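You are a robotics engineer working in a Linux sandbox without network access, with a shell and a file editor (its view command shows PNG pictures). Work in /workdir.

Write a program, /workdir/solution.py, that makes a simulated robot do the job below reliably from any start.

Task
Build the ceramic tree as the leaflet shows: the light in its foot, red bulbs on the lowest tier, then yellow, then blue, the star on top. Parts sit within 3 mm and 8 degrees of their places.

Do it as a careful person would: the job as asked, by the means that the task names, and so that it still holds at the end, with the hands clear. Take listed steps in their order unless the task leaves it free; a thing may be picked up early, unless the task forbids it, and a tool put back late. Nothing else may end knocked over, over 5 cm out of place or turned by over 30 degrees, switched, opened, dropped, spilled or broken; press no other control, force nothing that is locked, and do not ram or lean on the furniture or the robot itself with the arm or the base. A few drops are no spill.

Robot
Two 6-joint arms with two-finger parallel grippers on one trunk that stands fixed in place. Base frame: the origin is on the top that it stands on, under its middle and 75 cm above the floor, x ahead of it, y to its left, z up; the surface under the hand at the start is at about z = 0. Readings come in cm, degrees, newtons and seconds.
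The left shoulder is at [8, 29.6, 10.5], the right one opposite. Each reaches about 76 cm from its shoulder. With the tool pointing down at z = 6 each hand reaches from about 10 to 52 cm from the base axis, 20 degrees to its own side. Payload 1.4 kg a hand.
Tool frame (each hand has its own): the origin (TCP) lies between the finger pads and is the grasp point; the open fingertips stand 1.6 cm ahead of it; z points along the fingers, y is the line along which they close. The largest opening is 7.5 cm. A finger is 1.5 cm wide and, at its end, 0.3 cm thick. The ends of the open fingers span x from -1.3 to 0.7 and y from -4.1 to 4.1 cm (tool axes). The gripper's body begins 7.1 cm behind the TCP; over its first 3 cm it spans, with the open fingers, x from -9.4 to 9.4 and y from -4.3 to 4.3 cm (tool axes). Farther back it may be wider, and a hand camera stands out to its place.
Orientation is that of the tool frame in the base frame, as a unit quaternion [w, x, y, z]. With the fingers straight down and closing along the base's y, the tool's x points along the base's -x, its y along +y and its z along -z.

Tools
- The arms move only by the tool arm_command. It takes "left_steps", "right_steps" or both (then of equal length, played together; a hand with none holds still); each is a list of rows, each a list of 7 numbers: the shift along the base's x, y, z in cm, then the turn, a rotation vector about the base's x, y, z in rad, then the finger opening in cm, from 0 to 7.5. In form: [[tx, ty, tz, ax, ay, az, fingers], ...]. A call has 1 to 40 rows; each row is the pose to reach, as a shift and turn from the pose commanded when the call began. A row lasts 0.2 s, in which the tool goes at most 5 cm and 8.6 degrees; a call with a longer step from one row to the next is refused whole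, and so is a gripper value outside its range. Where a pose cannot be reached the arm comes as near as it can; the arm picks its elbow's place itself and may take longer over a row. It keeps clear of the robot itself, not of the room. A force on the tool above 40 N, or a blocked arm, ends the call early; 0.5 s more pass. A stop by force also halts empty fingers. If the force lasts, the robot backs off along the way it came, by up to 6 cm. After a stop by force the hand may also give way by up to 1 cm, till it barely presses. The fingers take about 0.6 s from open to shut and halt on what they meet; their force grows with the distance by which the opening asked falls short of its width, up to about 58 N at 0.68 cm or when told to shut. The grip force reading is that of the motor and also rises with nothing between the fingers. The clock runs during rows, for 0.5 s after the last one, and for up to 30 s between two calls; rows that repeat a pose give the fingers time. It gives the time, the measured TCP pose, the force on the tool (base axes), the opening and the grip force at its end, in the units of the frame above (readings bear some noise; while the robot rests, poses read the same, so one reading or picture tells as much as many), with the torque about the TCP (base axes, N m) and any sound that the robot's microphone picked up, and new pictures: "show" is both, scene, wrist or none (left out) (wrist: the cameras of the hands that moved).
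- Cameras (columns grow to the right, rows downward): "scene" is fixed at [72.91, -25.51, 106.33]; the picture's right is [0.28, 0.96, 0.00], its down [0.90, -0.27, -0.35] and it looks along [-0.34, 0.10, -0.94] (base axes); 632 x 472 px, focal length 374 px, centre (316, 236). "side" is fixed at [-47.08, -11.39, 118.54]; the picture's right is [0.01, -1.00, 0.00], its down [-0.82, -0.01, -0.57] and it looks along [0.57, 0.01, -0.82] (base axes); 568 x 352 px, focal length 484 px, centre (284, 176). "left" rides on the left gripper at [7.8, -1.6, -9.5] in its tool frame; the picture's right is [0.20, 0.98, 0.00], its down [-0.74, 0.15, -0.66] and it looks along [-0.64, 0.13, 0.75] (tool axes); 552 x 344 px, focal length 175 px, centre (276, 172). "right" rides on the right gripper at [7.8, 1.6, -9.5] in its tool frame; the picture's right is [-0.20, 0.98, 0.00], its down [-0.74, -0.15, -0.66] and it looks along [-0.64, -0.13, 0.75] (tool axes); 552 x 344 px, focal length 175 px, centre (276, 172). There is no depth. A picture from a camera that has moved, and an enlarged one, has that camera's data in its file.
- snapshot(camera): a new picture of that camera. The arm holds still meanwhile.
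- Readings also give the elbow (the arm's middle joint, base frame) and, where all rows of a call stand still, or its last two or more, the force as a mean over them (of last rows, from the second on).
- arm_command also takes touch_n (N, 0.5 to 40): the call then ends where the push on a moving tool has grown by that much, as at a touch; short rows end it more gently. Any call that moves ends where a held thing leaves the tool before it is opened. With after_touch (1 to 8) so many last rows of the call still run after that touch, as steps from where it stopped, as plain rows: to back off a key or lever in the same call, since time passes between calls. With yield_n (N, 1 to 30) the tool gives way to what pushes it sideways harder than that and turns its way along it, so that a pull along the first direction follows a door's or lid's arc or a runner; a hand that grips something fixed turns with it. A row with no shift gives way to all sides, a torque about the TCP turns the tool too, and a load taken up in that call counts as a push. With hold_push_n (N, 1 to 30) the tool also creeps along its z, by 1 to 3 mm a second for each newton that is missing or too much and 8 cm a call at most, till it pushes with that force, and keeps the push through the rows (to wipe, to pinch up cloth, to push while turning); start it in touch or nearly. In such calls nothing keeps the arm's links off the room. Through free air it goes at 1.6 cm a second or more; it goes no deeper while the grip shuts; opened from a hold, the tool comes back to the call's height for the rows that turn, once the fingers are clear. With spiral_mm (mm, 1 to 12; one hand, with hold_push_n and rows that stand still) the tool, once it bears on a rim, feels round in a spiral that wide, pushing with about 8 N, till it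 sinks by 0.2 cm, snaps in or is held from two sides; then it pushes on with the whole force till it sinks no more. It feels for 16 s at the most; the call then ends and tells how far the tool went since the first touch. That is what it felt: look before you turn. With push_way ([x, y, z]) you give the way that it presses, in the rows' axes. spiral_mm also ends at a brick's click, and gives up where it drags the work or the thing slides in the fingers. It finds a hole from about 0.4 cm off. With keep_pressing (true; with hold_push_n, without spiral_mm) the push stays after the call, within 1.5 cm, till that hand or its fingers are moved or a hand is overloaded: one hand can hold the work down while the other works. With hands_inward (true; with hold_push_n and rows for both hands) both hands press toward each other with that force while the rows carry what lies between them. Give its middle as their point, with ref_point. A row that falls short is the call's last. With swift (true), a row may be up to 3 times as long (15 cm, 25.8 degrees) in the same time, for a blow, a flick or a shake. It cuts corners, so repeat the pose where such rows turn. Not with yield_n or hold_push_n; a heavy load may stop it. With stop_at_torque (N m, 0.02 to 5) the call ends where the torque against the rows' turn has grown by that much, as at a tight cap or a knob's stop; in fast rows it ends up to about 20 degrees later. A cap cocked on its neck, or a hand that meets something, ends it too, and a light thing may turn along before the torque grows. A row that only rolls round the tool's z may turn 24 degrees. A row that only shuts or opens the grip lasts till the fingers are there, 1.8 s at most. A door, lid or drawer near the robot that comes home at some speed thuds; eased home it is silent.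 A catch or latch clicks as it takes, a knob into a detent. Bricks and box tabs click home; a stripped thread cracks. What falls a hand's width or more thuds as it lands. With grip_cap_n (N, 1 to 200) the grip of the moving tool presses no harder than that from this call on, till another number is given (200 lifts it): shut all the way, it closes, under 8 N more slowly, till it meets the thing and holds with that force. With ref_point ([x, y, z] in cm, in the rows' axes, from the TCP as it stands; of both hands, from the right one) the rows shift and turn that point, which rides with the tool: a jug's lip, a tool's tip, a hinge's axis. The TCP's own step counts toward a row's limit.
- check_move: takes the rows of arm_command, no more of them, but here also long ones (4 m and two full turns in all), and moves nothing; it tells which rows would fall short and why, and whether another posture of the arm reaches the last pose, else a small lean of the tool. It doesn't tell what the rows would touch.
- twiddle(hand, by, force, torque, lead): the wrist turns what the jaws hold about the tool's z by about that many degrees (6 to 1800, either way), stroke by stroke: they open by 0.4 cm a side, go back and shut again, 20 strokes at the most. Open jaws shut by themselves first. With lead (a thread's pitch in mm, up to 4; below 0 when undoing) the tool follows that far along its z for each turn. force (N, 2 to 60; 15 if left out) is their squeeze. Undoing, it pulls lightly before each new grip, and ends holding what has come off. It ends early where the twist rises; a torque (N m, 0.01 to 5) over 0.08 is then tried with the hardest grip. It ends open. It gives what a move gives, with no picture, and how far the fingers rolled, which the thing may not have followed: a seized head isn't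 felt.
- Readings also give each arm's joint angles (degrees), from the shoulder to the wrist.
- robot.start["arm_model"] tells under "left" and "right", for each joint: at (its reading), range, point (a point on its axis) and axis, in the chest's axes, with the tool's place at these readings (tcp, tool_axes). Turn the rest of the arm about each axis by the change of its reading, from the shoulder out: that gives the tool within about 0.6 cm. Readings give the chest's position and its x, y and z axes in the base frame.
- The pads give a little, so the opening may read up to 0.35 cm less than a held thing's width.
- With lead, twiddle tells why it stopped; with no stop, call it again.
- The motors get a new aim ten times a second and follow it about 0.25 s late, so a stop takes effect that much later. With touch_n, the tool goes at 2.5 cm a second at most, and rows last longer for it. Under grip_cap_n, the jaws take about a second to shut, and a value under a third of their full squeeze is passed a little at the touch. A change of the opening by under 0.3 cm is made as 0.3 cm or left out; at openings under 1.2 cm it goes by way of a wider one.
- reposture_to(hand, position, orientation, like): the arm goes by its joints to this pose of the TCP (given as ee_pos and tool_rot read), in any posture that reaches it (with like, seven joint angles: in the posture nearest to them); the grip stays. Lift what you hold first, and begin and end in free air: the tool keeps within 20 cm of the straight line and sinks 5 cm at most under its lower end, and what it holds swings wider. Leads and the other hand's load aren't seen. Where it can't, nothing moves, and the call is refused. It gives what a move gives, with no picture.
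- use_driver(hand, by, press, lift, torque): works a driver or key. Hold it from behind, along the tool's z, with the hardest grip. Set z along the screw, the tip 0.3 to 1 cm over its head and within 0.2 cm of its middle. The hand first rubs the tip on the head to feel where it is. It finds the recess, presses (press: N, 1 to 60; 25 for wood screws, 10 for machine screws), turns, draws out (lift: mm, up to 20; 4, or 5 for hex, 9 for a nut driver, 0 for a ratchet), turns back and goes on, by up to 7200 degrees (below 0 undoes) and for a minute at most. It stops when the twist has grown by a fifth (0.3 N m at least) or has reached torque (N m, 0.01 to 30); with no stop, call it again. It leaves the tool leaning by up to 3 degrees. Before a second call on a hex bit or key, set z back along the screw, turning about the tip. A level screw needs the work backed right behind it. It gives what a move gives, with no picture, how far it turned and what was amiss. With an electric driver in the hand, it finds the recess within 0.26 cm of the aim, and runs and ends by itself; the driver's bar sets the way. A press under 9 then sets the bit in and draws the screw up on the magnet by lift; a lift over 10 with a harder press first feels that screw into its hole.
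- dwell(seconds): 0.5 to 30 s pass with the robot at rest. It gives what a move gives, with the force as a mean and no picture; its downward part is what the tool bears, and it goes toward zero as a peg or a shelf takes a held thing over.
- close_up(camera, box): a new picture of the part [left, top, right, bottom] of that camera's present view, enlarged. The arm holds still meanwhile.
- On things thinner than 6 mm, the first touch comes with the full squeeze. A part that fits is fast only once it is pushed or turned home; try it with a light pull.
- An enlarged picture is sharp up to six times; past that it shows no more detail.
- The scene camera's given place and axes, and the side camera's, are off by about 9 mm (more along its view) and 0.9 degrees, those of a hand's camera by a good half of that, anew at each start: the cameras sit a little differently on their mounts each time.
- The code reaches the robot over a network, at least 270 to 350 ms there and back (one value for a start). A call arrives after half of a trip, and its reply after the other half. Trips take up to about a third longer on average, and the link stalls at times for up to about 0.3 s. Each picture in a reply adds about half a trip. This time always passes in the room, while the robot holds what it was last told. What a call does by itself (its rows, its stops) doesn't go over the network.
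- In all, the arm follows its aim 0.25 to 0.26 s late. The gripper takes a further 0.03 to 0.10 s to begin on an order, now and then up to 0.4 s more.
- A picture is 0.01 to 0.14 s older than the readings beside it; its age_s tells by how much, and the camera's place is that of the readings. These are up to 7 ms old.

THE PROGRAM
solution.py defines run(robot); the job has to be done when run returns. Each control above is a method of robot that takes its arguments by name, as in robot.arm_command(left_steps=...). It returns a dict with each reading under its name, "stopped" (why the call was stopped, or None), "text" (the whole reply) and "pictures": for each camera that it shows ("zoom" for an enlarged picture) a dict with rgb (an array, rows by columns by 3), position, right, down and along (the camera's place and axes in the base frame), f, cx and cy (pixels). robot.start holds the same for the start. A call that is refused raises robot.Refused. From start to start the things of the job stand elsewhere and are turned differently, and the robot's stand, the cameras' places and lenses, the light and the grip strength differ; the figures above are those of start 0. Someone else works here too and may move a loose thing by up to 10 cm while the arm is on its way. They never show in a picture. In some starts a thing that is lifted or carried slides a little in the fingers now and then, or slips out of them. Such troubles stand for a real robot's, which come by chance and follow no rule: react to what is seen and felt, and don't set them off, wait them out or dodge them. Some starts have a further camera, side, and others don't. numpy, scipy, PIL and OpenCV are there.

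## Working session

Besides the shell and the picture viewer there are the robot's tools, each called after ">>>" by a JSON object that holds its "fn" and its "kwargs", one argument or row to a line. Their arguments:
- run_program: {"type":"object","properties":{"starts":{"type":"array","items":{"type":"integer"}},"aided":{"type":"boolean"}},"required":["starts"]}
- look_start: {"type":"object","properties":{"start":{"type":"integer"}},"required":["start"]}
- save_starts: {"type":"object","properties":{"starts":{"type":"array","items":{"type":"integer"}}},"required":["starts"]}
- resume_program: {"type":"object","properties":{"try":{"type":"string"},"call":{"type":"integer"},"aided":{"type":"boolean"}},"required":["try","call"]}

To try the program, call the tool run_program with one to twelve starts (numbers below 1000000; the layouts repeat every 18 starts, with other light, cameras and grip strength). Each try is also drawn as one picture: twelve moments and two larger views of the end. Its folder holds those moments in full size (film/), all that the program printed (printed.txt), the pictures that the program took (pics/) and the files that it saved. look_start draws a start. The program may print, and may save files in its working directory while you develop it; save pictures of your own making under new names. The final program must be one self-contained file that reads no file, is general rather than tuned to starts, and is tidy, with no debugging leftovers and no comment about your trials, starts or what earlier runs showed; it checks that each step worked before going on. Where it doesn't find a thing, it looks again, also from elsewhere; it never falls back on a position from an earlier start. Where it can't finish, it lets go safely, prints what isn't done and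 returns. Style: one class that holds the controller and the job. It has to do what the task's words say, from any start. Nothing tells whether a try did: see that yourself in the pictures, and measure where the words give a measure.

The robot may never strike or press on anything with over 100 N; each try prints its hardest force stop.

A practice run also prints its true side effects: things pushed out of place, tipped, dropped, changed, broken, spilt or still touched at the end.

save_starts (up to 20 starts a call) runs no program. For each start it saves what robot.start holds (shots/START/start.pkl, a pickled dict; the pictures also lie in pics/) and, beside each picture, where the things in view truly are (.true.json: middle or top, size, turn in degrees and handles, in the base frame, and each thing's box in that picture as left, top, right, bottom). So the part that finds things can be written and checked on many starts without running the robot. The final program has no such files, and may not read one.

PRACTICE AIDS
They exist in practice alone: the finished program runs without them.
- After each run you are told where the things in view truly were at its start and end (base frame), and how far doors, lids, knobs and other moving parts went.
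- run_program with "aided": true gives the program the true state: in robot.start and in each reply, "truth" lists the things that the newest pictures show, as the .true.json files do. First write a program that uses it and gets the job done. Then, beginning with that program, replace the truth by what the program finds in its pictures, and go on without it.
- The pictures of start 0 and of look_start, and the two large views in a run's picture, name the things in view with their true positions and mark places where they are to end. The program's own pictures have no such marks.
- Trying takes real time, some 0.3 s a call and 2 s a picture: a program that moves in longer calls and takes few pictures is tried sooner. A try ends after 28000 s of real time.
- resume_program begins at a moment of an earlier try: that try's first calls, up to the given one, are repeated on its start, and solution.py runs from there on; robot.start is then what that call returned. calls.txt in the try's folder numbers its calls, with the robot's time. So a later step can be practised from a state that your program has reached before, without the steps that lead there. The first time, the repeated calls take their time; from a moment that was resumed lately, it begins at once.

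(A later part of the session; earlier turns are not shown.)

```bash
cd /workdir; cat dev/p3_filter.py
```

```text
# ---------------------------------------------------------------- the builder

SLOTS = 56
LEG = 6.0
HANDY_REACH = 62.0
PATIENCE = 36
ANYWHERE = 40.0
TILTS = np.arange(-135, 136, 7.5) * DEG
SKEWS = np.array([0, -20, 20, -40, 40]) * DEG
JOINT_OFFSET = np.array([1.2, 1.5, 1.5, 3.0, 1.5, 3.0]) * DEG
JOINT_PLAY, DRIFT = 0.12 * DEG, 0.06 * DEG
BASE_LEAN, BASE_OFFSET = turn(1, -0.8 * DEG), (0.3 * DEG, 0.5 * DEG, 0.0, 0.6, 0.6, 0.3)
GROUND = np.array([(x, y, 1.0) for x in range(-8, 86, 4) for y in range(-72, 73, 4)])


def spread_of(tilt, yaw, across, along):
    """The covariance of a twist from deviations in degrees and cm, about and along x, y and z."""
    return np.diag([tilt * DEG, tilt * DEG, yaw * DEG, across, across, along]) ** 2


def slack(part, tilt, slide):
    """The covariance of a part that may have pivoted and slid between the fingers."""
    carry = adjoint(shift(z=part.grip + 0.4))
    return carry @ spread_of(tilt, tilt / 2 if part.period else 0.1, slide, slide) @ carry.T


def sinking(part):
    """The covariance of a heavy part that may have slid down between the fingers."""
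    return spread_of(0, 0, 0, 0.4 if part.weight else 0)


def cheapest(legs):
    return min((leg for leg in legs if leg and np.isfinite(leg.cost)), key=lambda leg: leg.cost, default=None)


def picture_pose(picture):
    pose = shift(*picture['position'])
    pose[:3, :3] = Rotation.from_matrix(np.c_[picture['right'], picture['down'], picture['along']]).as_matrix()
    return pose


def reading_pose(reply, name):
    pose = shift(*reply[name + '_ee_pos'])
    pose[:3, :3] = Rotation.from_quat(np.roll(reply[name + '_tool_rot'], -1)).as_matrix()
    return pose


class TreeBuilder:
    """Keeps an estimate of the scene, steers the arms by it and does the job.

    A step that goes wrong raises RuntimeError; the job then recovers and plans anew.
    """

    def __init__(self, robot):
        self.robot = robot
        self.spread = np.zeros((6 * SLOTS, 6 * SLOTS))
        self.arms, self.cameras, self.things = [], [], []
        self.dice = np.random.default_rng(0)
        self.places, self.last_loss, self.missed = [(6.0, -30.0), (6.0, 30.0)], (30.0, 0.0), None
        for name, side in (('left', 1), ('right', -1)):
            self.add_arm(name, side)
        for name, picture in robot.start['pictures'].items():
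            arm = next((arm for arm in self.arms if arm.name == name), None)
            given = inverse(reading_pose(robot.start, name)) @ picture_pose(picture) if arm else picture_pose(picture)
            camera = self.add(self.cameras, given, spread_of(0.4, 0.4, 0.4, 0.8) * (1 if arm else 5), arm,
                              name=name, given=given.copy(), picture=picture, gains=white_balance(picture['rgb']))
            if arm:
                arm.camera = camera
                self.read_picture(arm, picture)

    # ------------------------------------------------------------ the estimate

    def add(self, group, pose, spread, parent=None, **traits):
        """Takes a body into the filter; its pose is told in its parent's frame."""
        taken = {body.slot + k for body in self.arms + self.cameras + self.things for k in range(body.own.shape[1])}
        slot = min(set(range(6 * SLOTS)) - taken)
        body = SimpleNamespace(identity=object(), slot=slot, pose=pose, parent=parent, own=np.eye(6, len(spread)),
                               **traits)
        self.spread[self.span(body)] = self.spread[:, self.span(body)] = 0
        self.loosen(body, spread)
        group.append(body)
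        return body

    def add_arm(self, name, side):
        """An arm's errors are lasting and passing ones of its joints, and those of its base's pose."""
        mount = shift(6.0, 30.0 * side)
        reading = solve_joints(mount, reading_pose(self.robot.start, name))
        spread = np.diag(np.r_[JOINT_OFFSET, [JOINT_PLAY] * 6, BASE_OFFSET] ** 2)
        arm = self.add(self.arms, None, spread, name=name, mount=mount, errors=np.zeros(18), reading=reading,
                       command=reading.copy(), rest=reading, sag=np.zeros(6), lead=0.0, barred=[], held=None,
                       opening=7.5, sums=np.eye(6, 7) * (0, 0, 0, 0.1, 0.1, 0.1, 0))
        self.read(arm, self.robot.start)

    def add_thing(self, kind, part, pose, spread):
        return self.add(self.things, pose, spread, kind=kind, model=part, solids=part.solids, seat=None, sightings=0,
                        failures=0, tries=[])

    def forget(self, thing):
        for guest in self.guests(thing):
            self.forget(guest)
        self.things.remove(thing)

    def lose(self, thing):
        """Forgets a part that has gone, but for the place from which to seek it."""
        self.last_loss = self.world(thing)[:2, 3]
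        self.forget(thing)

    def guests(self, host):
        return [thing for thing in self.things if thing.parent is host]

    def root(self, thing):
        """The thing at the bottom of a stack."""
        return self.root(thing.parent) if thing.parent in self.things else thing

    def one(self, kind):
        """The best known thing of a kind, or None."""
        return max((thing for thing in self.things if thing.kind == kind), default=None,
                   key=lambda thing: (thing.seat is not None, len(self.guests(thing)), thing.sightings))

    @staticmethod
    def span(body):
        return slice(body.slot, body.slot + body.own.shape[1])

    def world(self, body):
        return np.eye(4) if body is None else self.world(body.parent) @ body.pose

    def rates(self, body):
        """How a body's pose, in its own frame, depends on the filter's errors."""
        if body is None:
            return np.zeros((6, 6 * SLOTS))
        rates = adjoint(inverse(body.pose)) @ self.rates(body.parent)
        rates[:, self.span(body)] += body.own
        return rates

    def relation(self, frame, body):
        """A body's pose in another's frame, with its rates and its covariance."""
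        pose = inverse(self.world(frame)) @ self.world(body)
        rates = self.rates(body) - adjoint(inverse(pose)) @ self.rates(frame)
        return pose, rates, rates @ self.spread @ rates.T

    def loosen(self, body, spread):
        self.spread[self.span(body), self.span(body)] += spread

    def nudge(self, body, twist):
        """Moves a body's estimate; its errors turn along with its frame."""
        step = motion(twist)
        body.pose = body.pose @ step
        back = np.kron(np.eye(2), step[:3, :3].T)
        self.spread[self.span(body)] = back @ self.spread[self.span(body)]
        self.spread[:, self.span(body)] = self.spread[:, self.span(body)] @ back.T

    def absorb(self, rates, spread, change, information):
        """The Kalman step, from the change that a picture has made to one relative pose."""
        cross = self.spread @ rates.T
        step = cross @ np.linalg.solve(spread, change)
        self.spread -= cross @ np.linalg.solve(np.eye(6) + information @ spread, information) @ cross.T
        self.spread = (self.spread + self.spread.T) / 2
        for arm in self.arms:
            arm.errors += step[self.span(arm)]
            self.refresh(arm)
        for body in self.cameras + self.things:
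            self.nudge(body, step[self.span(body)])

    def rehome(self, thing, parent, pose, kept, spread):
        """Hands a thing over to a new parent at a new pose; the kept projection of its error stays."""
        rates = kept @ self.relation(parent, thing)[1]
        self.spread[self.span(thing)] = rates @ self.spread
        self.spread[:, self.span(thing)] = self.spread @ rates.T
        thing.parent, thing.pose = parent, pose
        self.loosen(thing, spread)

    def take_over(self, arm, thing):
        """Makes a part that the fingers have closed on, and so centred, a part of the hand."""
        pose = self.relation(arm, thing)[0]
        pose[1, 3] -= apply(pose, [Z * thing.model.grip])[0, 1]
        self.rehome(thing, arm, pose, np.eye(6), slack(thing.model, 3, 0.07))
        arm.held = thing

    def hand_over(self, thing, host, seat):
        """Takes a part that was let go of to be near its seat."""
        self.rehome(thing, host, seat, np.zeros((6, 6)), spread_of(3, 3 if thing.model.period else 0.1, 0.15, 0.3))

    def measure(self, frame, body, offset, noise):
        """Takes in that a body lies by a twist off its estimate in another's frame, true to within some noise."""
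        _, rates, spread = self.relation(frame, body)
        self.absorb(rates, spread, spread @ np.linalg.solve(spread + noise, offset), np.linalg.inv(noise))

    def doubt(self, frame, body):
        """How well a body's place in another's frame is known, in cm."""
        return np.sqrt(np.trace(self.relation(frame, body)[2][3:, 3:]))

    def refresh(self, arm):
        arm.joints = arm.reading + arm.errors[:6] + arm.errors[6:12]
        arm.base = arm.mount @ BASE_LEAN @ motion(arm.errors[12:])
        arm.frames = links(arm.base, arm.joints)
        arm.pose = arm.frames[6]
        axes = np.array([sign * frame[:3, axis] for frame, (axis, sign) in zip(arm.frames, JOINT_AXES)])
        screws = np.c_[axes, np.cross(arm.frames[:6, :3, 3], axes)].T
        arm.own = adjoint(inverse(arm.pose)) @ np.c_[screws, screws, adjoint(arm.base)]

    def track(self, arm, pose):
        """Takes in a reading of the tool; the farther a joint has moved, the less its error is known."""
        reading = solve_joints(arm.mount, pose)
        moved = abs(reading - arm.reading)
        kept = np.r_[np.ones(6), np.exp(-(moved + 0.2 * moved.max()) / (4 * DEG)), np.ones(6)]
        self.spread[self.span(arm)] *= kept[:, None]
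        self.spread[:, self.span(arm)] *= kept
        self.loosen(arm, np.diag((1 - kept ** 2) * JOINT_PLAY ** 2 + (np.arange(18) < 6) * moved.max() * DRIFT ** 2))
        arm.reading, arm.errors = reading, arm.errors * kept
        self.refresh(arm)

    def read(self, arm, reply):
        arm.told, arm.width = reading_pose(reply, arm.name), reply[arm.name + '_grip_width']
        arm.solids, arm.push = fingers(max(arm.width, 0.0)) + GRIPPER, reply[arm.name + '_contact_force'][2]
        self.track(arm, arm.told)

    def read_picture(self, arm, picture):
        """Takes in a hand camera's place, which is steadier than the tool's reading but off by a constant shift."""
        seen, rows = picture_pose(picture), np.c_[arm.told[:3, :3], np.eye(3)]
        arm.sums += rows.T @ np.c_[rows, seen[:3, 3] - arm.told[:3, 3]]
        arm.camera.given[:3, 3], arm.offset = np.linalg.solve(arm.sums[:, :6], arm.sums[:, 6]).reshape(2, 3)
        self.track(arm, shift(*-arm.offset) @ seen @ inverse(arm.camera.given))
```

```bash
cd /workdir; cat dev/p4_vision.py
```

```text
    # ------------------------------------------------------------ seeing

    def scene(self, frame=None, without=()):
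        """All that may hide something, as (pose, solids) in a body's frame."""
        back = inverse(self.world(frame))
        scene = [(self.world(body), body.solids) for body in self.things + self.arms if body not in without]
        scene += [pair for arm in self.arms for pair in zip(arm.frames, LIMBS)] + [(np.eye(4), STAND)]
        return [(back @ pose, solids) for pose, solids in scene]

    def snap(self, camera, centre, zoom):
        if zoom < 1.1:
            return self.robot.snapshot(camera=camera.name)['pictures'][camera.name]
        size = np.array(camera.picture['rgb'].shape[1::-1])
        half = size / zoom / 2
        centre = np.clip(centre, half, size - half)
        corners = [int(value) for value in np.r_[centre - half, centre + half].round()]
        return self.robot.close_up(camera=camera.name, box=corners)['pictures']['zoom']

    def shoot(self, camera, centre=None, zoom=1.0):
        """A new picture, enlarged about a pixel of the camera's whole view; a swaying arm is waited for."""
        arm, picture = camera.parent, self.snap(camera, centre, zoom)
        if arm:
            for _ in range(3):
                sway = twist_of(inverse(shift(*arm.offset) @ arm.told @ camera.given) @ picture_pose(picture))
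                if length(sway[:3]) < 0.35 * DEG and length(sway[3:]) < 0.25:
                    break
                self.read(arm, self.robot.dwell(seconds=0.6))
                picture = self.snap(camera, centre, zoom)
            self.read_picture(arm, picture)
        return SimpleNamespace(camera=camera, picture=picture, planes={})

    def in_sight(self, view, points, border=0.0, without=()):
        """Which points of the world show in a picture, at least border cm from its edge."""
        local = apply(inverse(self.world(view.camera)), points)
        room = border * view.picture['f'] / np.maximum(local[:, 2:], 1.0)
        free = cast(np.zeros(3), local, self.scene(view.camera, without))[0] > length(local)
        return free & (local[:, 2] > 1) & in_frame(view.picture, project(view.picture, local), room)

    def stray(self, view, thing):
        """How far a thing may lie to the side of the line of sight on which it is expected, in cm."""
        pose, _, spread = self.relation(view.camera, thing)
        ray = pose[:3, 3] @ pose[:3, :3] / length(pose[:3, 3])
        return np.sqrt(max(np.trace(spread[3:, 3:]) - ray @ spread[3:, 3:] @ ray, 0))

    def sights(self, view, body):
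        """What a fit of a body needs: its expected pose with rates and covariance, its solids and the scene."""
        expected, rates, spread = self.relation(view.camera, body)
        distance = length(expected[:3, 3])
        ray = expected[:3, 3] @ expected[:3, :3] / distance
        size = view.picture['f'] / distance * (3.0 if body in self.arms else max(body.model.radius, 2.0))
        warp, blur = (np.hypot(0.003, 0.5 / size), 0.012) if view.camera.parent else (0.05, 0.1)
        spread = spread + spread_of(1.5 * warp / DEG, 0.25, blur, blur)
        spread[3:, 3:] += (warp * distance) ** 2 * np.outer(ray, ray)
        sharp = view.picture['f'] / distance > 15
        solids = [piece for piece in body.solids if sharp or piece.paint != 'crease']
        return SimpleNamespace(expected=expected, rates=rates, spread=spread, solids=solids,
                               scene=self.scene(view.camera, [body]))

    def settle(self, view, body, sights, pose, enough=0.62):
        """Fits a body from a pose near the true one and lets the filter learn from it.

        True where the picture bears it out, False where it speaks against it, None where it can't tell.
        """
        fit = fit_outline(view.picture, pose, sights.expected, sights.spread, sights.solids, sights.scene)
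        if fit is None:
            return None
        change = twist_of(inverse(sights.expected) @ fit.pose)
        if fit.share < 0.3 or change @ np.linalg.solve(sights.spread, change) > 40:
            return False
        if fit.share < enough:
            return None
        self.absorb(sights.rates, sights.spread, change, fit.information)
        return True

    def locate(self, view, body, enough=0.62):
        """Looks for a known body within its uncertainty; the answer is that of settle."""
        sights, kind = self.sights(view, body), body.kind if body in self.things else 'hand'
        spread, turns = sights.spread, [0.0]
        if spread[2, 2] > (9 * DEG) ** 2 and kind not in ('foot', 'hand'):
            turns = np.arange(-45, 45, 11.25) * DEG
            turns = turns[(turns ** 2 < 7 * spread[2, 2]) & (abs(turns) <= body.model.period / 2 + DEG)]
            spread = spread - np.outer(spread[2], spread[2]) * (1 - (4 * DEG) ** 2 / spread[2, 2]) / spread[2, 2]
        tries = [(*sweep_outline(view.picture, sights.expected @ turn(2, angle), spread, sights.solids,
                                 sights.scene, view.planes), angle) for angle in turns]
        pose, _, angle = max(tries, key=lambda found: found[1] - 0.01 * abs(found[2]))
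        if angle:
            self.nudge(self.root(body), angle * np.eye(6)[2])
            sights = self.sights(view, body)
        found = self.settle(view, body, sights, pose, enough)
        if angle and not found:
            self.nudge(self.root(body), -angle * np.eye(6)[2])
        if found and kind == 'foot' and view.camera.parent:
            self.read_square(view, body, sights.scene)
        if found is not False and kind.endswith('bulb') and self.world(body)[2, 2] < 0.5:
            self.read_ends(view, body, pose, sights.scene)
        return found

    def read_ends(self, view, bulb, pose, scene):
        """Takes a lying bulb to point the other way where that fits better; from afar its ends look alike."""
        flip, spread, shares = shift(z=bulb.model.height) @ turn(0, np.pi), spread_of(2, 0.1, 0.1, 0.2), []
        for guess in (pose, pose @ flip):
            found, _ = sweep_outline(view.picture, guess, spread, bulb.solids, scene, view.planes)
            fit = fit_outline(view.picture, found, guess, spread, bulb.solids, scene)
            shares.append(fit.share if fit else np.nan)
        if shares[1] > max(0.8, shares[0] + 0.12):
            self.nudge(bulb, twist_of(flip))
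            self.loosen(bulb, self.resting_spread(bulb, 0.2, 3) if bulb.parent is None else spread)

    def read_square(self, view, foot, scene):
        """Learns how the foot is turned, which only its spigot shows."""
        angle = square_turn(view.picture, self.relation(view.camera, foot)[0], scene)
        if angle is not None:
            if abs(angle) > 5 * DEG:
                self.loosen(foot, spread_of(0, 30, 0, 0))
            self.measure(view.camera, foot, angle * np.eye(6)[2], spread_of(90, 1.3, ANYWHERE, ANYWHERE))

    def follow_up(self, view, thing):
        """Locates a thing that matters now, allowing that it may have been shifted or have slid.

        A tier's wavy outline meets fewer edges, and so does a part between the fingers; that is let pass
        where the thing is as expected.
        """
        root = self.root(thing)
        if root.parent:
            looser = [slack(root.model, 8 * size, 0.3 * size) for size in (1, 2.5)]
        else:
            looser = [self.resting_spread(root, 0.6, 2 if self.guests(root) else 12)]
        lenient = [(0, 0.45)] if thing.model.colour == 'green' or thing.parent in self.arms else []
        for extra, enough in [(0, 0.62), *((extra, 0.62) for extra in looser), *lenient]:
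            before = self.spread.copy()
            self.loosen(root, extra)
            if self.locate(view, thing, enough):
                return True
            self.spread = before
        return False

    def study(self, view, targets=()):
        """Updates all that a picture shows, big things first; tells whether the targets were found."""
        found, back = [], inverse(self.world(view.camera))
        for thing in sorted(self.things, key=lambda thing: (thing not in targets, -thing.model.bulk)):
            if thing in targets:
                found.append(self.follow_up(view, thing))
                thing.sightings += bool(found[-1])
            elif thing in self.things and thing.kind != 'leaflet':
                self.review(view, thing, apply(back @ self.world(thing), [Z * thing.model.height / 2])[0])
        self.discover(view)
        return all(found)

    def review(self, view, thing, middle):
        """Updates a bystander, or drops it where it plainly isn't any more."""
        size = thing.model.radius * view.picture['f'] / max(middle[2], 1.0)
        if middle[2] < 3 or size < 4 or not in_frame(view.picture, project(view.picture, middle), -size):
            return
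        doubt = self.stray(view, thing)
        if doubt > 0.5 + thing.model.bulk:
            return
        found = self.locate(view, thing)
        thing.sightings += bool(found)
        if found is False and thing.parent is None and not self.guests(thing):
            axis = apply(self.world(thing), np.outer((0.2, 0.6, 1.0), Z) * thing.model.height)
            if self.in_sight(view, axis, thing.model.radius + doubt, [thing]).all():
                self.forget(thing)

    @staticmethod
    def resting_spread(thing, across, yaw=12):
        """The doubt about a thing that rests somewhere, free to have moved across the table."""
        upright, leaning = abs(thing.pose[2, 2]) > 0.9, thing.pose[2, 3] > 0.3
        yaw = 0.1 if upright and not thing.model.period else yaw
        tilt = 5 if leaning else 0.15 if thing.model.radius > 1 else 1
        carry = adjoint(inverse(thing.pose) @ shift(*thing.pose[:3, 3]))
        return carry @ spread_of(tilt, yaw, across, 0.12 if leaning else 0.02) @ carry.T

    def on_table(self, points, margin=0.0):
        """Which points lie before the wall and within an arm's length."""
        near = self.reaches(points[:, :2]).min(0) < 85
        sheet = self.one('leaflet')
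        if sheet is None:
            return near
        depth = apply(inverse(sheet.pose), points)[:, 0]
        return near & (depth < WALL - margin) & (depth > WALL - TABLE_DEPTH + margin)

    def discover(self, view):
        """Takes the coloured patches that nothing known accounts for as new things."""
        for colour, mask in colour_masks(view.picture['rgb'] * view.camera.gains).items():
            hulls = [hull for hull in blobs(mask) if in_frame(view.picture, hull, 2).all()]
            for hull in hulls:
                eye = self.world(view.camera)
                pixels = (hull[::1 + len(hull) // 8] * 2 + middle_of(hull)) / 3
                rays = unproject(view.picture, pixels) @ eye[:3, :3].T
                if (rays[:, 2] > -0.15 * length(rays)).any():
                    continue
                ground = eye[:3, 3] - rays * eye[2, 3] / rays[:, 2:]
                if not self.on_table(ground).any():
                    continue
                depth, paint = cast(eye[:3, 3], rays, self.scene(without=[self.one('board')]))
                if np.mean(depth < length(ground - eye[:3, 3])) < 0.3:
                    self.recognise(view, colour, hull)
        if self.one('board') is None and self.one('star'):
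            self.find_board(view, self.one('star'))

    def guesses(self, view, colour, hull):
        """The kinds, models and poses whose outline is most like a patch.

        The coarser the picture, the more it counts that most parts stand; one that is missed is always tried,
        and may have fallen.
        """
        eye, board = self.world(view.camera), self.one('board')
        ray = eye[:3, :3] @ unproject(view.picture, middle_of(hull))
        scale, guesses = view.picture['f'] * -ray[2] / eye[2, 3], []
        for kind, part in [*MODELS.items(), *(pair for pair in FALLEN if pair[0] == self.missed)]:
            for rest in part.rests if part.colour == colour else ():
                middle = apply(rest, part.tinted).mean(0)
                pose = shift(*(eye[:3, 3] + ray * (middle[2] - eye[2, 3]) / ray[2] - middle)) @ rest
                boarded = board and self.covers(board, apply(pose, part.tinted).mean(0), 0)
                if part is MODELS['star'] and board and not boarded:
                    continue
                if part is not MODELS['star'] and boarded:
                    rise = BOARD_TOP - (PEG if part.pegged and rest[2, 2] > 0.9 else 0)
                    pose = shift(*(ray * rise / ray[2])) @ pose
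                height = pose[2, 3] - rest[2, 3] + middle[2] - eye[2, 3]
                for _ in range(2):
                    shadow = hull_of(project(view.picture, apply(inverse(eye) @ pose, part.tinted)))
                    offset = unproject(view.picture, middle_of(shadow)) @ eye[:3, :3].T
                    pose = shift(*(ray / ray[2] - offset / offset[2]) * height) @ pose
                guesses.append(SimpleNamespace(kind=kind, model=part, pose=pose,
                                               score=likeness(hull, shadow) - 1.25 / scale * (rest[2, 2] < 0.5)))
        guesses.sort(key=lambda guess: -guess.score)
        sought = [guess for guess in guesses[6:] if guess.kind == self.missed != guesses[0].kind and guess.score > 0.5]
        return [guess for guess in guesses[:6] if guess.score > max(0.5, guesses[0].score - 0.15)] + sought[:6]

    def recognise(self, view, colour, hull):
        """Takes a patch for the likeliest thing, if the fit bears that out and the thing isn't known yet."""
        back, scene = inverse(self.world(view.camera)), self.scene(view.camera)
        guesses = self.guesses(view, colour, hull)
        if not guesses or len(self.things) > SLOTS - 14:
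            return
        for guess in guesses:
            guess.solids = [piece for piece in guess.model.solids if piece.paint != 'crease']
            guess.found, score = sweep_outline(view.picture, back @ guess.pose, self.resting_spread(guess, 0.2),
                                               guess.solids, scene, view.planes)
            guess.score += score
        best = max(guesses, key=lambda guess: guess.score)
        for other in self.things:
            apart = length(self.world(other)[:3, 3] - best.pose[:3, 3])
            if other.kind == best.kind and apart < 1.0 + 3 * self.stray(view, other):
                return
        thing = self.add_thing(best.kind, best.model, best.pose, self.resting_spread(best, ANYWHERE))
        sights = self.sights(view, thing)
        sights.solids = best.solids
        if not self.settle(view, thing, sights, best.found):
            return self.forget(thing)
        self.places.append(thing.pose[:2, 3])
        if thing.kind == 'foot':
            self.loosen(thing, spread_of(0, 30, 0, 0))

    def find_leaflet(self, view):
        """Tries each green patch as each of the leaflet's drawings, with the sheet turned every way."""
        eye, sheet = self.world(view.camera), MODELS['leaflet']
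        masks = colour_masks(view.picture['rgb'] * view.camera.gains)
        rays = [eye[:3, :3] @ unproject(view.picture, middle_of(hull)) for hull in blobs(masks['green'])]
        poses = [shift(*(eye[:3, 3] + ray * (mark[2] - eye[2, 3]) / ray[2])) @ turn(2, np.arange(-120, 120, 3) * DEG)
                 @ shift(*-mark) for ray in rays if ray[2] < -0.1 for mark in sheet.green]
        poses = np.concatenate(poses + [shift(2 * TABLE_DEPTH)[None]])
        poses = poses[inverse(poses)[:, 0, 3] < -10]

        def share(mask, marks):
            pixels = project(view.picture, apply(inverse(eye) @ poses, marks))
            values = np.sqrt(sample(cv2.blur(np.float32(mask), (3, 3)), pixels))
            return (values * in_frame(view.picture, pixels)).mean(1)

        pale = cv2.erode(np.uint8(masks['white'] | masks['green']), np.ones((3, 3)))
        score = (share(masks['green'], sheet.green) * share(masks['white'], sheet.white)
                 * (1 - share(pale, sheet.neither)) ** 0.5)
        best = poses[score.argmax()]
        rivals = (length(poses[:, :3, 3] - best[:3, 3]) > 6) | (abs(wrap(yaw_of(poses) - yaw_of(best))) > 15 * DEG)
        if score.max() > max(0.33, 1.4 * score[rivals].max(initial=0)):
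            found, _ = sweep_outline(view.picture, inverse(eye) @ best, spread_of(1.5, 3, 1.5, 0.7), sheet.solids,
                                     self.scene(view.camera), view.planes)
            thing = self.add_thing('leaflet', sheet, best, spread_of(1.5, 12, ANYWHERE, 0.7))
            self.settle(view, thing, self.sights(view, thing), found)

    def find_board(self, view, star):
        """Seeks the pattern of holes that lies around the star."""
        board, best = MODELS['board'], (0.3, None)
        if star.parent or star.pose[2, 2] < 0.9:
            return
        back, scene = inverse(self.world(view.camera)), self.scene(view.camera)
        for angle in np.arange(-1, 2) * 10 * DEG:
            for side in (-QUARTER, QUARTER):
                pose = shift(*star.pose[:2, 3]) @ turn(2, yaw_of(star.pose) + side + angle)
                found, score = sweep_outline(view.picture, back @ pose, spread_of(0.1, 3, 0.2, 0.05), board.solids,
                                             scene, view.planes)
                if score > best[0]:
                    best = score, found, pose
        if best[1] is not None:
            thing = self.add_thing('board', board, best[2], spread_of(0.1, 12, ANYWHERE, 0.05))
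            if not self.settle(view, thing, self.sights(view, thing), best[1]):
                return self.forget(thing)
            for other in [other for other in self.things if other.kind.endswith('bulb') and other.parent is None]:
                if self.covers(thing, other.pose[:3, 3], 1):
                    self.forget(other)

    @staticmethod
    def covers(board, point, margin):
        """Whether a point lies over the board, or within a margin of it."""
        return gaps(np.array([[*point[:2], 1.0]]), np.zeros(1), board.pose, board.solids[:1], 2) <= margin

    def survey(self):
        """Pictures of the fixed cameras that cover the table, tile by tile."""
        for camera in [camera for camera in self.cameras if camera.parent is None]:
            local = apply(inverse(camera.pose), GROUND[self.on_table(GROUND)])
            pixels = project(camera.picture, local)
            left = in_frame(camera.picture, pixels, 2) & (local[:, 2] > 0)
            zoom = np.clip(9 * np.median(local[:, 2]) / camera.picture['f'], 1.2, 4)
            half = np.array(camera.picture['rgb'].shape[1::-1]) / zoom / 2
            covers = (abs(pixels[:, None] - pixels) < 0.8 * half).all(-1)
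            while left.sum() > 8:
                best = covers[:, left].sum(1).argmax()
                left &= ~covers[best]
                yield self.shoot(camera, pixels[best], zoom)

    def close_ups(self, point, zoom):
        """Enlarged pictures of a place from the fixed cameras."""
        for camera in self.cameras:
            if camera.parent is None:
                yield self.shoot(camera, project(camera.picture, apply(inverse(camera.pose), [point]))[0], zoom)

    def look(self, arm, targets, points=None, margin=1.0):
        """Studies a picture of the hand's camera, enlarged to hold some points (or the whole view)."""
        camera, centre, zoom = arm.camera, None, 1.0
        if points is not None:
            local = apply(inverse(self.world(camera)), points)
            pixels = project(camera.picture, local)
            room = margin * camera.picture['f'] / np.maximum(local[:, 2:], 3)
            low, high = (pixels - room).min(0), (pixels + room).max(0)
            centre, zoom = (low + high) / 2, min(4.0, *(camera.picture['rgb'].shape[1::-1] / (high - low)))
        return self.study(self.shoot(camera, centre, zoom), targets)
```

```bash
cd /workdir; cat dev/p5_motion.py dev/p6_job.py
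```

```text
    # ------------------------------------------------------------ moving

    def send(self, arm, rows, **options):
        """Plays rows of commanded joint angles."""
        rows = np.vstack([spaced(arm.mount, np.array([arm.command, rows[0]]), 1.2, 6.5 * DEG)[1:-1], rows])
        for chunk in np.array_split(rows, 1 + (len(rows) - 1) // 24):
            start, poses = tool_pose(arm.mount, arm.command), tool_pose(arm.mount, chunk)
            turns = Rotation.from_matrix(poses[:, :3, :3] @ start[:3, :3].T).as_rotvec()
            steps = np.c_[poses[:, :3, 3] - start[:3, 3], turns, np.full(len(chunk), arm.opening)]
            reply = self.robot.arm_command(**{arm.name + '_steps': steps.tolist()}, **options)
            self.read(arm, reply)
            short = 'out of reach' in reply['text'] and length(arm.told[:3, 3] - poses[-1, :3, 3]) > 0.7
            arm.command = chunk[-1]
            if short or reply['stopped']:
                arm.command, arm.sag, arm.lead = arm.reading, np.zeros(6), 0.0
            if short:
                arm.barred.append(rows[-1])
                raise RuntimeError(f'the {arm.name} arm falls short')
            if reply['stopped']:
                raise RuntimeError(f"the {arm.name} arm was stopped: {reply['stopped']}")
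            if self.has_lost(arm):
                raise RuntimeError(f'the {arm.held.kind} has slipped out')

    @staticmethod
    def has_lost(arm):
        return arm.held is not None and arm.width < 0.5 * arm.held.model.width

    @staticmethod
    def burden(arm):
        return arm.held.model.weight if arm.held else 0.0

    def follow(self, arm, path, free=True, **options):
        """Drives an arm through rows of true joint angles, leading each joint for its friction and the load.

        What a move through free air falls short by is allowed for in the moves that follow.
        """
        aims = path + arm.reading - arm.joints
        busy = np.ptp(aims, axis=0) > 0.05 * DEG
        ways = np.sign(np.diff(aims, axis=0))
        rows = np.where(busy, aims + JOINT_LAG * np.vstack([ways[0], ways]), arm.command - arm.lead)
        leads = give(arm.base, path, self.burden(arm))
        arm.lead = leads[-1]
        self.send(arm, rows + leads, **options)
        miss = (arm.reading - aims[-1]) * busy * free
        allowance = miss * (0.9 - 0.4 / (1 + (miss / (0.2 * DEG)) ** 2))
        before, after = tool_pose(arm.mount, np.array([arm.command, arm.command + allowance]))
        arm.command = arm.command + allowance
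        arm.sag = arm.sag + np.r_[twist_of(inverse(before) @ after)[:3], after[:3, 3] - before[:3, 3]]

    def line(self, arm, goal, step):
        """Rows of true joint angles that take the tool straight to a pose."""
        twist = twist_of(inverse(arm.pose) @ goal)
        path = solve_joints(arm.base, np.array([arm.pose @ motion(twist * share) for share in np.arange(7) / 6]))
        if joint_margin(path[-1] - arm.errors[:6]) < -0.5 * DEG:
            raise RuntimeError(f"a pose is out of the {arm.name} arm's reach")
        return spaced(arm.base, path, step, 6.5 * DEG)

    def slide(self, arm, goal, step=1.2, free=True):
        self.follow(arm, self.line(arm, goal, step), free)

    def alight(self, arm, goal):
        """Comes down on a pose with every joint on the move, so that friction acts alike each time."""
        end, above = solve_joints(arm.base, np.array([goal, shift(z=0.8) @ goal]))
        back = np.where(above - end > 1e-6, 1, -1) * np.clip(abs(above - end), 1.3 * JOINT_LAG, 4 * DEG)
        lead_in = self.line(arm, tool_pose(arm.base, end + 0.95 * back), 1.2)
        self.follow(arm, np.vstack([lead_in, end + np.outer((1, 0.66, 0.33, 0), back)]))

    def highest(self, arm, pose, height):
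        """A pose raised by up to that height, as far as the arm can follow."""
        poses = shift(z=np.linspace(0, height, 13)) @ pose
        reached = joint_margin(solve_joints(arm.base, poses) - arm.errors[:6]) > DEG
        return poses[np.cumprod(reached[1:]).sum()]

    def lift(self, arm, height):
        self.slide(arm, self.highest(arm, arm.pose, height))

    def grip(self, arm, force):
        arm.opening, arm.sag = 0.0, np.zeros(6)
        self.send(arm, arm.command[None], grip_cap_n=force)

    @staticmethod
    def relax(arm):
        """Stops allowing for what the moves have fallen short by, once the cause of that is gone."""
        told = shift(*-arm.sag[3:]) @ tool_pose(arm.mount, arm.command) @ motion(-arm.sag * (1, 1, 1, 0, 0, 0))
        arm.command, arm.sag = solve_joints(arm.mount, told), np.zeros(6)

    def release(self, arm, opening):
        """Opens the fingers and takes the strain off the joints, so that the hand stays where it is."""
        if arm.held:
            self.relax(arm)
        arm.opening, arm.held, arm.lead = min(opening, 7.5), None, 0.0
        self.send(arm, arm.reading[None])

    def clearances(self, arm, joints, opening, load=None):
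        """For each row of joint angles the gap to the table, to the robot and to each thing, up to 4 cm."""
        frames = links(arm.base, joints)
        balls = hand_balls(opening, arm.camera.given[:3, 3])
        if load:
            filling = part_balls(load.model)
            balls = np.vstack([balls, np.c_[apply(load.pose, filling[:, :3]), filling[:, 3]]])
        hand, limbs = apply(frames[:, 6], balls[:, :3]), limb_balls(frames)
        centres, radii = np.concatenate([hand, limbs], 1), np.r_[balls[:, 3], np.full(limbs.shape[1], 5.5)]
        other = self.arms[arm is self.arms[0]]
        parked = links(other.base, other.rest)
        obstacles = [(self.world(thing), thing.solids) for thing in self.things if thing is not arm.held]
        obstacles += [(np.eye(4), KEEP_OUT), (parked[0], PLINTH), *zip(parked, LIMBS), (parked[6], other.solids)]
        return np.array([(centres[..., 2] - radii).min(1)]
                        + [gaps(hand, balls[:, 3] + 2.2 - 1.4 * k, frames[:, k], LIMBS[k], 4) for k in (0, 1)]
                        + [gaps(centres, radii, pose, solids, 4) for pose, solids in obstacles])

    def strain(self, arm, poses, opening, focus=None, rise=0.0, room=0.0, weight=0.0, load=None):
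        """What tool poses cost: much near joint limits and things or with the focus hidden, endless if impossible."""
        joints = solve_joints(arm.base, np.stack([poses, shift(z=rise) @ poses]))
        readings = joints - arm.errors[:6]
        leeway = np.minimum(readings - JOINT_RANGE[0], JOINT_RANGE[1] - readings).min(0)
        lenses = apply(poses, [arm.camera.pose[:3, 3]])[..., 0, :]
        possible = (leeway.min(-1) > 1.5 * DEG) & (lenses[..., 2] > 1)
        bent = abs(give(arm.base, joints[0], weight)).max(-1) / MOST_GIVE
        possible &= bent < 0.9
        for barred in arm.barred:
            possible &= (abs(readings - barred).max(-1) > 12 * DEG).all(0)
        cost = np.full(possible.shape, np.inf)
        if possible.any():
            gap = np.minimum(self.clearances(arm, joints[0][possible], opening, load) - room, 3)
            cost[possible] = ((8 * DEG / leeway[possible]).sum(1) + 1.5 * (1 - poses[possible][:, 2, 2] ** 2)
                              + 4 * bent[possible] ** 2
                              + np.where(gap > 0.03, 0.6 / (abs(gap) + 0.1) - 0.6 / 3.1, np.inf).sum(0))
            if focus is not None:
                scene = [(self.world(thing), thing.solids) for thing in self.things if thing is not arm.held]
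                for point in focus + 0.7 * turn(2, TURNS[::8])[:, :3, 0]:
                    rays = lenses[possible] - point
                    cost[possible] += 3 * (cast(point, rays, scene + [(np.eye(4), STAND)])[0] < length(rays))
        return cost

    def travel(self, arm, goal, opening=None):
        """Takes the tool to a pose by the shortest free route, with the other arm parked."""
        self.park(self.arms[arm is self.arms[0]])
        self.route(arm, solve_joints(arm.base, goal), opening)

    def route(self, arm, goal, opening=None):
        """Drives an arm to some joint angles by the shortest free path; where none is roomy, a tighter one will do."""
        opening = arm.opening if opening is None else opening
        width = arm.width if arm.held else max(opening, arm.width)
        ends = np.array([arm.joints, goal])
        at_ends = self.clearances(arm, ends, width, arm.held)
        ample = np.r_[7.0, 1.0, 1.0, np.full(len(at_ends) - 3, min(3.5, 2.0 + self.doubt(None, arm)))][:, None]
        for share, detours in ((1.0, 0), (0.6, 4), (0.3, 8)):
            for path in self.paths(arm, ends, detours):
                joints = spaced(arm.base, path, 1.5, 7 * DEG)
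                gained = 0.25 * share * np.arange(len(joints))
                needed = np.minimum(share * ample, np.minimum(at_ends[:, :1] + gained, at_ends[:, 1:] + gained[::-1]))
                bearable = abs(give(arm.base, joints, self.burden(arm))).max() < MOST_GIVE * (1.25 - 0.25 * share)
                if bearable and (self.clearances(arm, joints, width, arm.held) > needed - 0.4).all():
                    arm.opening = opening
                    if arm.held:
                        self.loosen(arm.held, slack(arm.held.model, 0.7, 0.02) + sinking(arm.held.model))
                    return self.follow(arm, spaced(arm.base, path, 2.6 if arm.held else 3.6, 6.5 * DEG))
        raise RuntimeError(f'the {arm.name} arm has no free route')

    def paths(self, arm, ends, detours):
        """Paths between two postures by way of raised ones and of so many chance ones, the shortest first."""
        lifts = np.array([(0, 0, 0, 0, 0, 0), (0, -7, 0, 0, 0, 0), (0, -15, -3, 0, 0, 0), (0, -30, -5, 0, 0, 0),
                          (0, -5, -6, 11, 0, 0), (0, -10, -12, 22, 0, 0)])
        lifts = np.vstack([lifts, lifts[2] + self.dice.normal(size=(detours, 6)) * (12, 8, 12, 12, 12, 20)]) * DEG
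        folded = np.array([0, -20, 95, 60, 0, 0]) * DEG
        limits = JOINT_RANGE + arm.errors[:6] + [[DEG], [-DEG]]
        vias = [np.clip([*(end + lifts), folded + end * (1, 0, 0, 0, 0, 1)], *limits) for end in ends]
        paths = [np.array([ends[0], first, second, ends[1]]) for first in vias[0] for second in vias[1]]
        return sorted(paths, key=lambda path: length(np.diff(path, axis=0) * (3, 3, 2, 1, 1, 1)).sum())

    def park(self, arm):
        """Raises a hand out of the other's way."""
        if abs(arm.joints - arm.rest).max() > 10 * DEG:
            self.route(arm, arm.rest)

    def choose_rest(self, arm):
        swings = np.arange(-40, 41, 10) * DEG
        postures = np.outer(swings, np.eye(6)[0]) + np.array([0, -25, 75, 65, 0, 0]) * DEG
        room = np.minimum(self.clearances(arm, postures, 7.5)[3:].min(0), 3.9)
        arm.rest = postures[(room + 0.5 * swings * np.sign(arm.base[1, 3])).argmax()]

    def viewpoints(self, arm, target, distances):
        """Tool poses from which the hand's camera has a point in the free half of its view, with their costs."""
        camera = arm.camera
        ray = camera.pose[:3, :3] @ unproject(camera.picture, (camera.picture['cx'], 0.55 * camera.picture['cy']))
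        ahead = camera.pose[:3, 3] + np.outer(distances, ray / length(ray))
        attitudes = attitude(TURNS[:, None], np.arange(0, 51, 12.5) * DEG).reshape(-1, 1, 4, 4)
        poses = (shift(*target) @ attitudes @ shift(*-ahead.T)).reshape(-1, 4, 4)
        cost = self.strain(arm, poses, 7.5, target, room=2.5) + 0.08 * np.tile(distances, len(attitudes))
        return poses, np.where(poses[:, 2, 3] > 10, cost, np.inf)

    # ------------------------------------------------------------ exploring

    def explore(self):
        """Finds the leaflet and the parts, and learns the errors of both arms."""
        for camera in self.cameras:
            if camera.parent is None and self.one('leaflet') is None:
                self.find_leaflet(SimpleNamespace(camera=camera, picture=camera.picture, planes={}))
        for arm, swing in itertools.product(self.arms[::-1], (0, 35, -35)):
            if self.one('leaflet') is None:
                self.route(arm, np.array([swing, -20, 90, 65, 0, 0]) * DEG)
                self.find_leaflet(self.shoot(arm.camera))
        for arm in self.arms:
            self.choose_rest(arm)
            self.park(arm)
        for view in self.survey():
            self.study(view)
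        for arm in self.arms:
            self.attempt(self.calibrate, arm)
        self.search(*KIT)

    def calibrate(self, arm):
        """Looks at the big things near an arm from several sides, and at its own fingers."""
        marks = [thing for thing in self.things if thing.model.colour in ('green', 'white')]
        marks.sort(key=lambda thing: abs(length(thing.pose[:3, 3] - arm.base[:3, 3]) - 35) - 4 * thing.model.radius)
        headings = []
        for mark, opening in zip(marks[:2] * 3, (7.5, 4.5, 2.0)):
            if self.visit(self.top_of(mark), (24, 32, 42), headings, [arm], opening):
                self.locate(self.shoot(arm.camera, np.array(arm.camera.picture['rgb'].shape[1::-1]) / 2, 3.0), arm)
                self.look(arm, [])

    def top_of(self, thing):
        """A point just above a thing."""
        corners = self.outline_points(thing)
        return np.r_[(corners.min(0) + corners.max(0))[:2] / 2, corners[:, 2].max() + 0.2]

    def outline_points(self, thing):
        return apply(self.world(thing), thing.model.corners)

    def visit(self, point, distances, headings=None, arms=None, opening=None):
        """Brings the camera with the best view to a point, from a heading not yet in the list; gives its arm."""
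        headings, options = [] if headings is None else headings, []
        for arm in arms or [arm for arm in self.arms if arm.held is None]:
            poses, cost = self.viewpoints(arm, point, distances)
            cost += sum(2 + 2 * np.cos(yaw_of(poses) - heading) for heading in headings)
            options.append((cost.min(), arm, poses[cost.argmin()]))
        cost, arm, pose = min(options, key=lambda option: option[0])
        if not np.isfinite(cost):
            return None
        headings.append(yaw_of(pose))
        self.travel(arm, pose, opening)
        return arm

    def inspect(self, thing):
        """Looks closely at a thing, from another side too if need be.

        True where it is there, False where it plainly isn't, None where its place stays hidden.
        """
        headings, verdict = [], None
        for _ in range(2):
            arm = self.visit(self.top_of(thing), (20, 26, 34), headings)
            if arm and self.look(arm, [thing], self.outline_points(thing), 3):
                return True
            if arm and self.in_sight(SimpleNamespace(camera=arm.camera, picture=arm.camera.picture),
                                     self.outline_points(thing), 0, [thing]).mean() > 0.5:
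                verdict = False
        return verdict

    def square_up(self, foot):
        """Looks down on the foot, from one side after another, till it is known how it is turned."""
        headings = []
        while self.relation(None, foot)[2][2, 2] > (4 * DEG) ** 2 and len(headings) < 4:
            arm = self.visit(self.top_of(foot), (20, 26, 34), headings)
            if arm is None:
                return
            if not self.look(arm, [foot]):
                self.refind(foot)
                raise RuntimeError('the foot is not where it was')
            self.look(arm, [foot], self.outline_points(foot), 0)

    def loose(self, kind):
        return [thing for thing in self.things if thing.kind == kind and thing.seat is None]

    def views(self):
        """Ever more laborious pictures: from where the hands are, from the fixed cameras, then from all around."""
        for arm in self.arms:
            if abs(arm.joints - arm.rest).max() > 10 * DEG:
                yield self.shoot(arm.camera)
                self.park(arm)
        yield from self.close_ups(np.r_[self.last_loss, 1], 2.5)
        spots = GROUND[self.on_table(GROUND, 2)]
        worth = np.exp(-length(spots[:, None, :2] - np.array(self.places)).min(1) / 8)
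        worth *= 1 + 4 * np.exp(-length(spots[:, :2] - self.last_loss) / 12)
        seen = np.zeros(len(spots), bool)
        for view in self.survey():
            seen |= self.in_sight(view, spots, 3)
            yield view
        worth[seen] *= 0.25
        for _ in range(16):
            target = spots[(worth * ((length(spots[:, None] - spots) < 14) @ worth)).argmax()]
            worth[length(spots - target) < 7] *= 0.1
            arm = self.visit(target, (26, 34, 44))
            if arm:
                view = self.shoot(arm.camera)
                worth[self.in_sight(view, spots, 3) & (length(spots - arm.pose[:3, 3]) < 28)] *= 0.1
                yield view

    def search(self, *kinds):
        """Looks the table over until loose parts of these kinds show, as many of each as are named."""
        views = self.views()
        while missing := [kind for kind in kinds if len(self.loose(kind)) < kinds.count(kind)]:
            view = next(views, None)
            if view is None:
                raise LookupError(f'no {missing[0]} is to be seen')
            self.study(view)
```

```bash
cd /workdir; cat dev/p7_plan.py
```

```text
    # ------------------------------------------------------------ planning

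    @staticmethod
    def turns_for(pose, period):
        """The turns about its own axis at which a part at a pose can be gripped."""
        return np.arange(0, 2 * np.pi - DEG, np.pi if abs(pose[2, 2]) < 0.9 else period or TURNS[1])

    def handles(self, thing):
        """Sets of poses, in a part's own frame, as which it can be gripped; each with its opening and extra cost.

        A lying bulb may be taken askew: it swings into line as the fingers close.
        """
        part, pose = thing.model, self.world(thing)
        pivot, lying = shift(z=part.grip + 0.5), thing.kind.endswith('bulb') and pose[2, 2] < 0.5
        return [(turn(2, self.turns_for(pose, part.period)) @ pivot @ turn(0, skew) @ inverse(pivot),
                 min(part.width + GAPE + 2.5 * abs(skew), 7.5), 5 * LEG * abs(skew))
                for skew in (SKEWS if lying else SKEWS[:1])]

    def grips(self, part, poses, opening, focus, rise):
        """The cost of having the hand on a part at some poses, by arm, tilt and pose."""
        tools = grasp(part, poses, TILTS.reshape(-1, *(poses.ndim - 2) * [1]))
        return np.array([self.strain(arm, tools, opening, focus, rise, weight=part.weight) for arm in self.arms])

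    def stations(self, part, host, poses, seat=None):
        """Poses at one place where a part may be put; at each it may be turned in all the ways that look alike."""
        final = seat is not None
        turns = TURNS[::6] if final and part.period else self.turns_for(poses[0], part.period)
        seats = poses[:, None] @ turn(2, turns)
        places = self.world(host) @ seats
        focus = places[0, 0, :3, 3] + Z * (part.depth + 0.3) if host and part.radius < 2.5 else None
        opening = part.width + (part.parting if final else GAPE)
        costs = np.max([self.grips(part, places @ turn(2, key * part.period), opening, focus, part.depth + 3).min(-1)
                        for key in range(part.keys if final else 1)], 0)
        if host:
            costs += self.unsightliness(part, host, poses[0])[..., None]
        return [SimpleNamespace(host=host, seats=seats[k], seat=seat, focus=focus, costs=costs[..., k],
                                onward=0.0 if final else np.inf) for k in range(len(poses))]

    def unsightliness(self, part, host, seat):
        """By arm and tilt, how ill a part can be steered into a seat by sight.

        A peg is ill judged when seen end on, any part when seen level; a way that was tried before counts as bad too.
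        """
        tilts = TILTS / DEG
        costs = np.tile(np.maximum(abs(tilts) - 46, 0), (2, 1))
        if part.pegged:
            costs[:] = 3 * np.exp(-((tilts + 39) / 18) ** 2) + 0.5 * np.maximum(tilts - 43, 0)
        for arm, tilt, place in host.tries:
            if length(place - seat[:3, 3]) < 0.2:
                costs[self.arms.index(arm)] += LEG * np.exp(-((tilts - tilt / DEG) / 25) ** 2)
        return costs

    def seatings(self, arm, station):
        """The cost of each way in which the part can be turned at a station, held as it is."""
        part = arm.held.model
        poses = shift(z=0.4) @ self.world(station.host) @ station.seats @ inverse(arm.held.pose)
        return self.strain(arm, poses, part.width + part.parting, station.focus, part.depth + 1.5, weight=part.weight)

    def room_at(self, spots, radius, moving):
        """The room that a moving thing of some radius would have around it at some spots."""
        obstacles = [(self.world(thing), thing.solids) for thing in self.things if thing is not moving]
        obstacles += [(np.eye(4), STAND)] + [(arm.frames[0], LIMBS[0]) for arm in self.arms]
        return np.min([gaps(spots[:, None], np.zeros(1), *pair, radius + 6) for pair in obstacles], 0) - radius

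    def free_spots(self, radius, moving):
        """Bare places of the table among those where things have stood, with the room around each."""
        spots = GROUND[self.on_table(GROUND, radius + 2)]
        edges = ConvexHull(self.places).equations
        spots = spots[(spots[:, :2] @ edges[:, :2].T + edges[:, 2]).max(1) < 2]
        room = self.room_at(spots, radius, moving)
        return spots[room > 1.5, :2], room[room > 1.5]

    def reaches(self, spots):
        """For each arm how far some spots on the table lie from its base."""
        return np.array([length(spots - arm.base[:2, 3]) for arm in self.arms])

    def unhandiness(self, spots):
        """For each arm how ill some spots suit it to work at: too near, too far or too close to the stand."""
        return ((self.reaches(spots) - 35) / 5.5) ** 2 + (np.maximum(28 - length(spots), 0) / 4) ** 2

    def stops(self, thing):
        """Places where a part may wait to be taken in another way or by the other hand."""
        part, board, stops = thing.model, self.one('board'), []
        if board and part.pegged:
            others = np.array([self.world(other)[:3, 3] for other in self.things if other not in (thing, board)])
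            for hole in shift(*board.model.holes[::2].T, BOARD_TOP - part.depth):
                if length(others - (board.pose @ hole)[:3, 3]).min() > 3:
                    stops += self.stations(part, board, hole[None])
        if len(part.lays):
            spots, room = self.free_spots(max(part.radius, 3.0), thing)
            costs = np.array([(1, 0), (0, 1), (1, 1)]) @ self.unhandiness(spots) - room * (1 + part.radius / 5)
            for k in np.unique(np.argsort(costs)[:, :2]):
                stops += self.stations(part, None, shift(*spots[k]) @ part.lays)
        return stops

    def first_grips(self, thing):
        """The cost of taking a part where it is, by arm and tilt; past failures shuffle the choice."""
        costs = np.min([self.grips(thing.model, self.world(thing) @ frames, opening, self.top_of(thing), 3).min(-1)
                        + extra for frames, opening, extra in self.handles(thing)], 0)
        return costs + thing.failures * (1 + 2 * self.dice.random(costs.shape))

    def legs(self, thing, stations):
        """For each station the cheapest way of bringing a part there."""
        if thing.parent in self.arms:
            ways = [(self.seatings(thing.parent, station).min(), thing.parent, None) for station in stations]
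        else:
            totals = self.first_grips(thing) + [station.costs for station in stations]
            best = [np.unravel_index(total.argmin(), total.shape) for total in totals]
            ways = [(total.min(), self.arms[arm], TILTS[tilt]) for total, (arm, tilt) in zip(totals, best)]
        return [SimpleNamespace(thing=thing, station=station, cost=cost + station.onward, arm=arm, tilt=tilt)
                for station, (cost, arm, tilt) in zip(stations, ways)]

    def plan(self, things, goals):
        """The first leg of the cheapest way from one of some parts to one of some stations, or None.

        A part that has failed to go in as it is held is put down first.
        """
        direct = cheapest(leg for thing in things for leg in self.legs(thing, goals))
        stuck = things[0].parent in self.arms and things[0].failures > 1
        if direct and direct.cost < 2 * LEG and not stuck:
            return direct
        stops = self.stops(things[0])
        for _ in range(3):
            ahead = np.min([station.costs + station.onward for station in goals + stops], 0)
            for stop in stops:
                stop.onward = LEG + (stop.costs + ahead).min()
        relayed = cheapest(leg for thing in things for leg in self.legs(thing, stops)) if stops else None
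        return relayed if relayed and stuck else cheapest((direct, relayed))

    def tugging(self, tier):
        """How a hand can work on the nearest socket of a tier that stands too far for a grip, or None.

        It pinches the socket and pulls; one that lies too far aside is first swept round with shut fingers.
        The hand is rolled to keep its camera off the table.  At full stretch that sets the fingers askew, so the
        socket had best lie a little to the camera's side.
        """
        reaches = self.reaches(tier.pose[:2, 3])
        if tier.parent or not tier.kind.endswith('tier') or reaches.min() < HANDY_REACH + 2:
            return None
        arm, legs = self.arms[reaches.argmin()], []
        heading, lens = np.arctan2(*(tier.pose - arm.base)[1::-1, 3]), arm.camera.given[:3, 3]
        away, left = turn(2, heading)[:3, :2].T
        socket = min(tier.model.sockets @ tier.pose[:3, :3].T, key=lambda socket: socket @ away)
        opening, point, stroke = 2.4, socket, -max(reaches.min() - HANDY_REACH, 5) * away
        bias = length(socket) * np.interp(reaches.min(), (71, 75), (0, 0.15))
        if abs(aside := socket @ left - bias * np.sign(lens[1])) > 0.45 * length(socket) - bias:
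            opening, point = 0.0, socket + 1.6 * np.sign(aside) * left + 0.45 * away
            stroke = -1.6 * aside * left - 0.5 * abs(aside) * away
        swings, tilts, rolls = np.mgrid[-30:31:7.5, 31:70:1.5, -45:46:3.75].reshape(3, -1) * DEG
        holds = attitude(heading + swings, tilts) @ turn(2, rolls) @ shift(-FINGER[0, 1], 0, -FINGER[0, 0])
        holds = shift(z=0.3 + opening / 2 * abs(holds[:, 2, 1])) @ holds
        poses = shift(*tier.pose[:3, 3] + point) @ holds
        cost = self.strain(arm, poses, opening, room=-0.4) + (2 + 20 * opening) * rolls ** 2
        balls = hand_balls(opening, lens)
        centres, radii = apply(poses, balls[:, :3]), balls[:, 3]
        lowest = (centres[..., 2] - radii)[:, radii > 1].min(1)
        cost += np.where(lowest > -0.1, 5 * np.maximum(0.35 - lowest, 0), np.inf)
        cost -= 20 * gaps(centres + 0.3 * away, radii, tier.pose, tier.solids[:1], 0)
        needed = np.array([[0.3 if thing.kind == 'leaflet' else 1.5] for thing in self.things])
        for share in np.arange(11) / 10:
            if self.room_at(tier.pose[None, :3, 3] + Z + share * stroke, tier.model.radius, tier) < -0.5:
                break
            moved, left_over = shift(*share * stroke) @ poses, np.isfinite(cost)
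            tier.solids = []
            room = self.clearances(arm, solve_joints(arm.base, moved[left_over]), opening)[3:3 + len(needed)]
            cost[left_over] = np.maximum(np.where((room > needed).all(0), cost[left_over], np.inf),
                                         self.strain(arm, moved[left_over], opening, room=-0.4))
            tier.solids = tier.model.solids
            legs.append(SimpleNamespace(thing=tier, arm=arm, away=away, opening=opening, stroke=share * stroke,
                                        hold=inverse(tier.pose) @ poses[cost.argmin()], cost=cost.min() - 15 * share))
        return cheapest(legs[4:])
```

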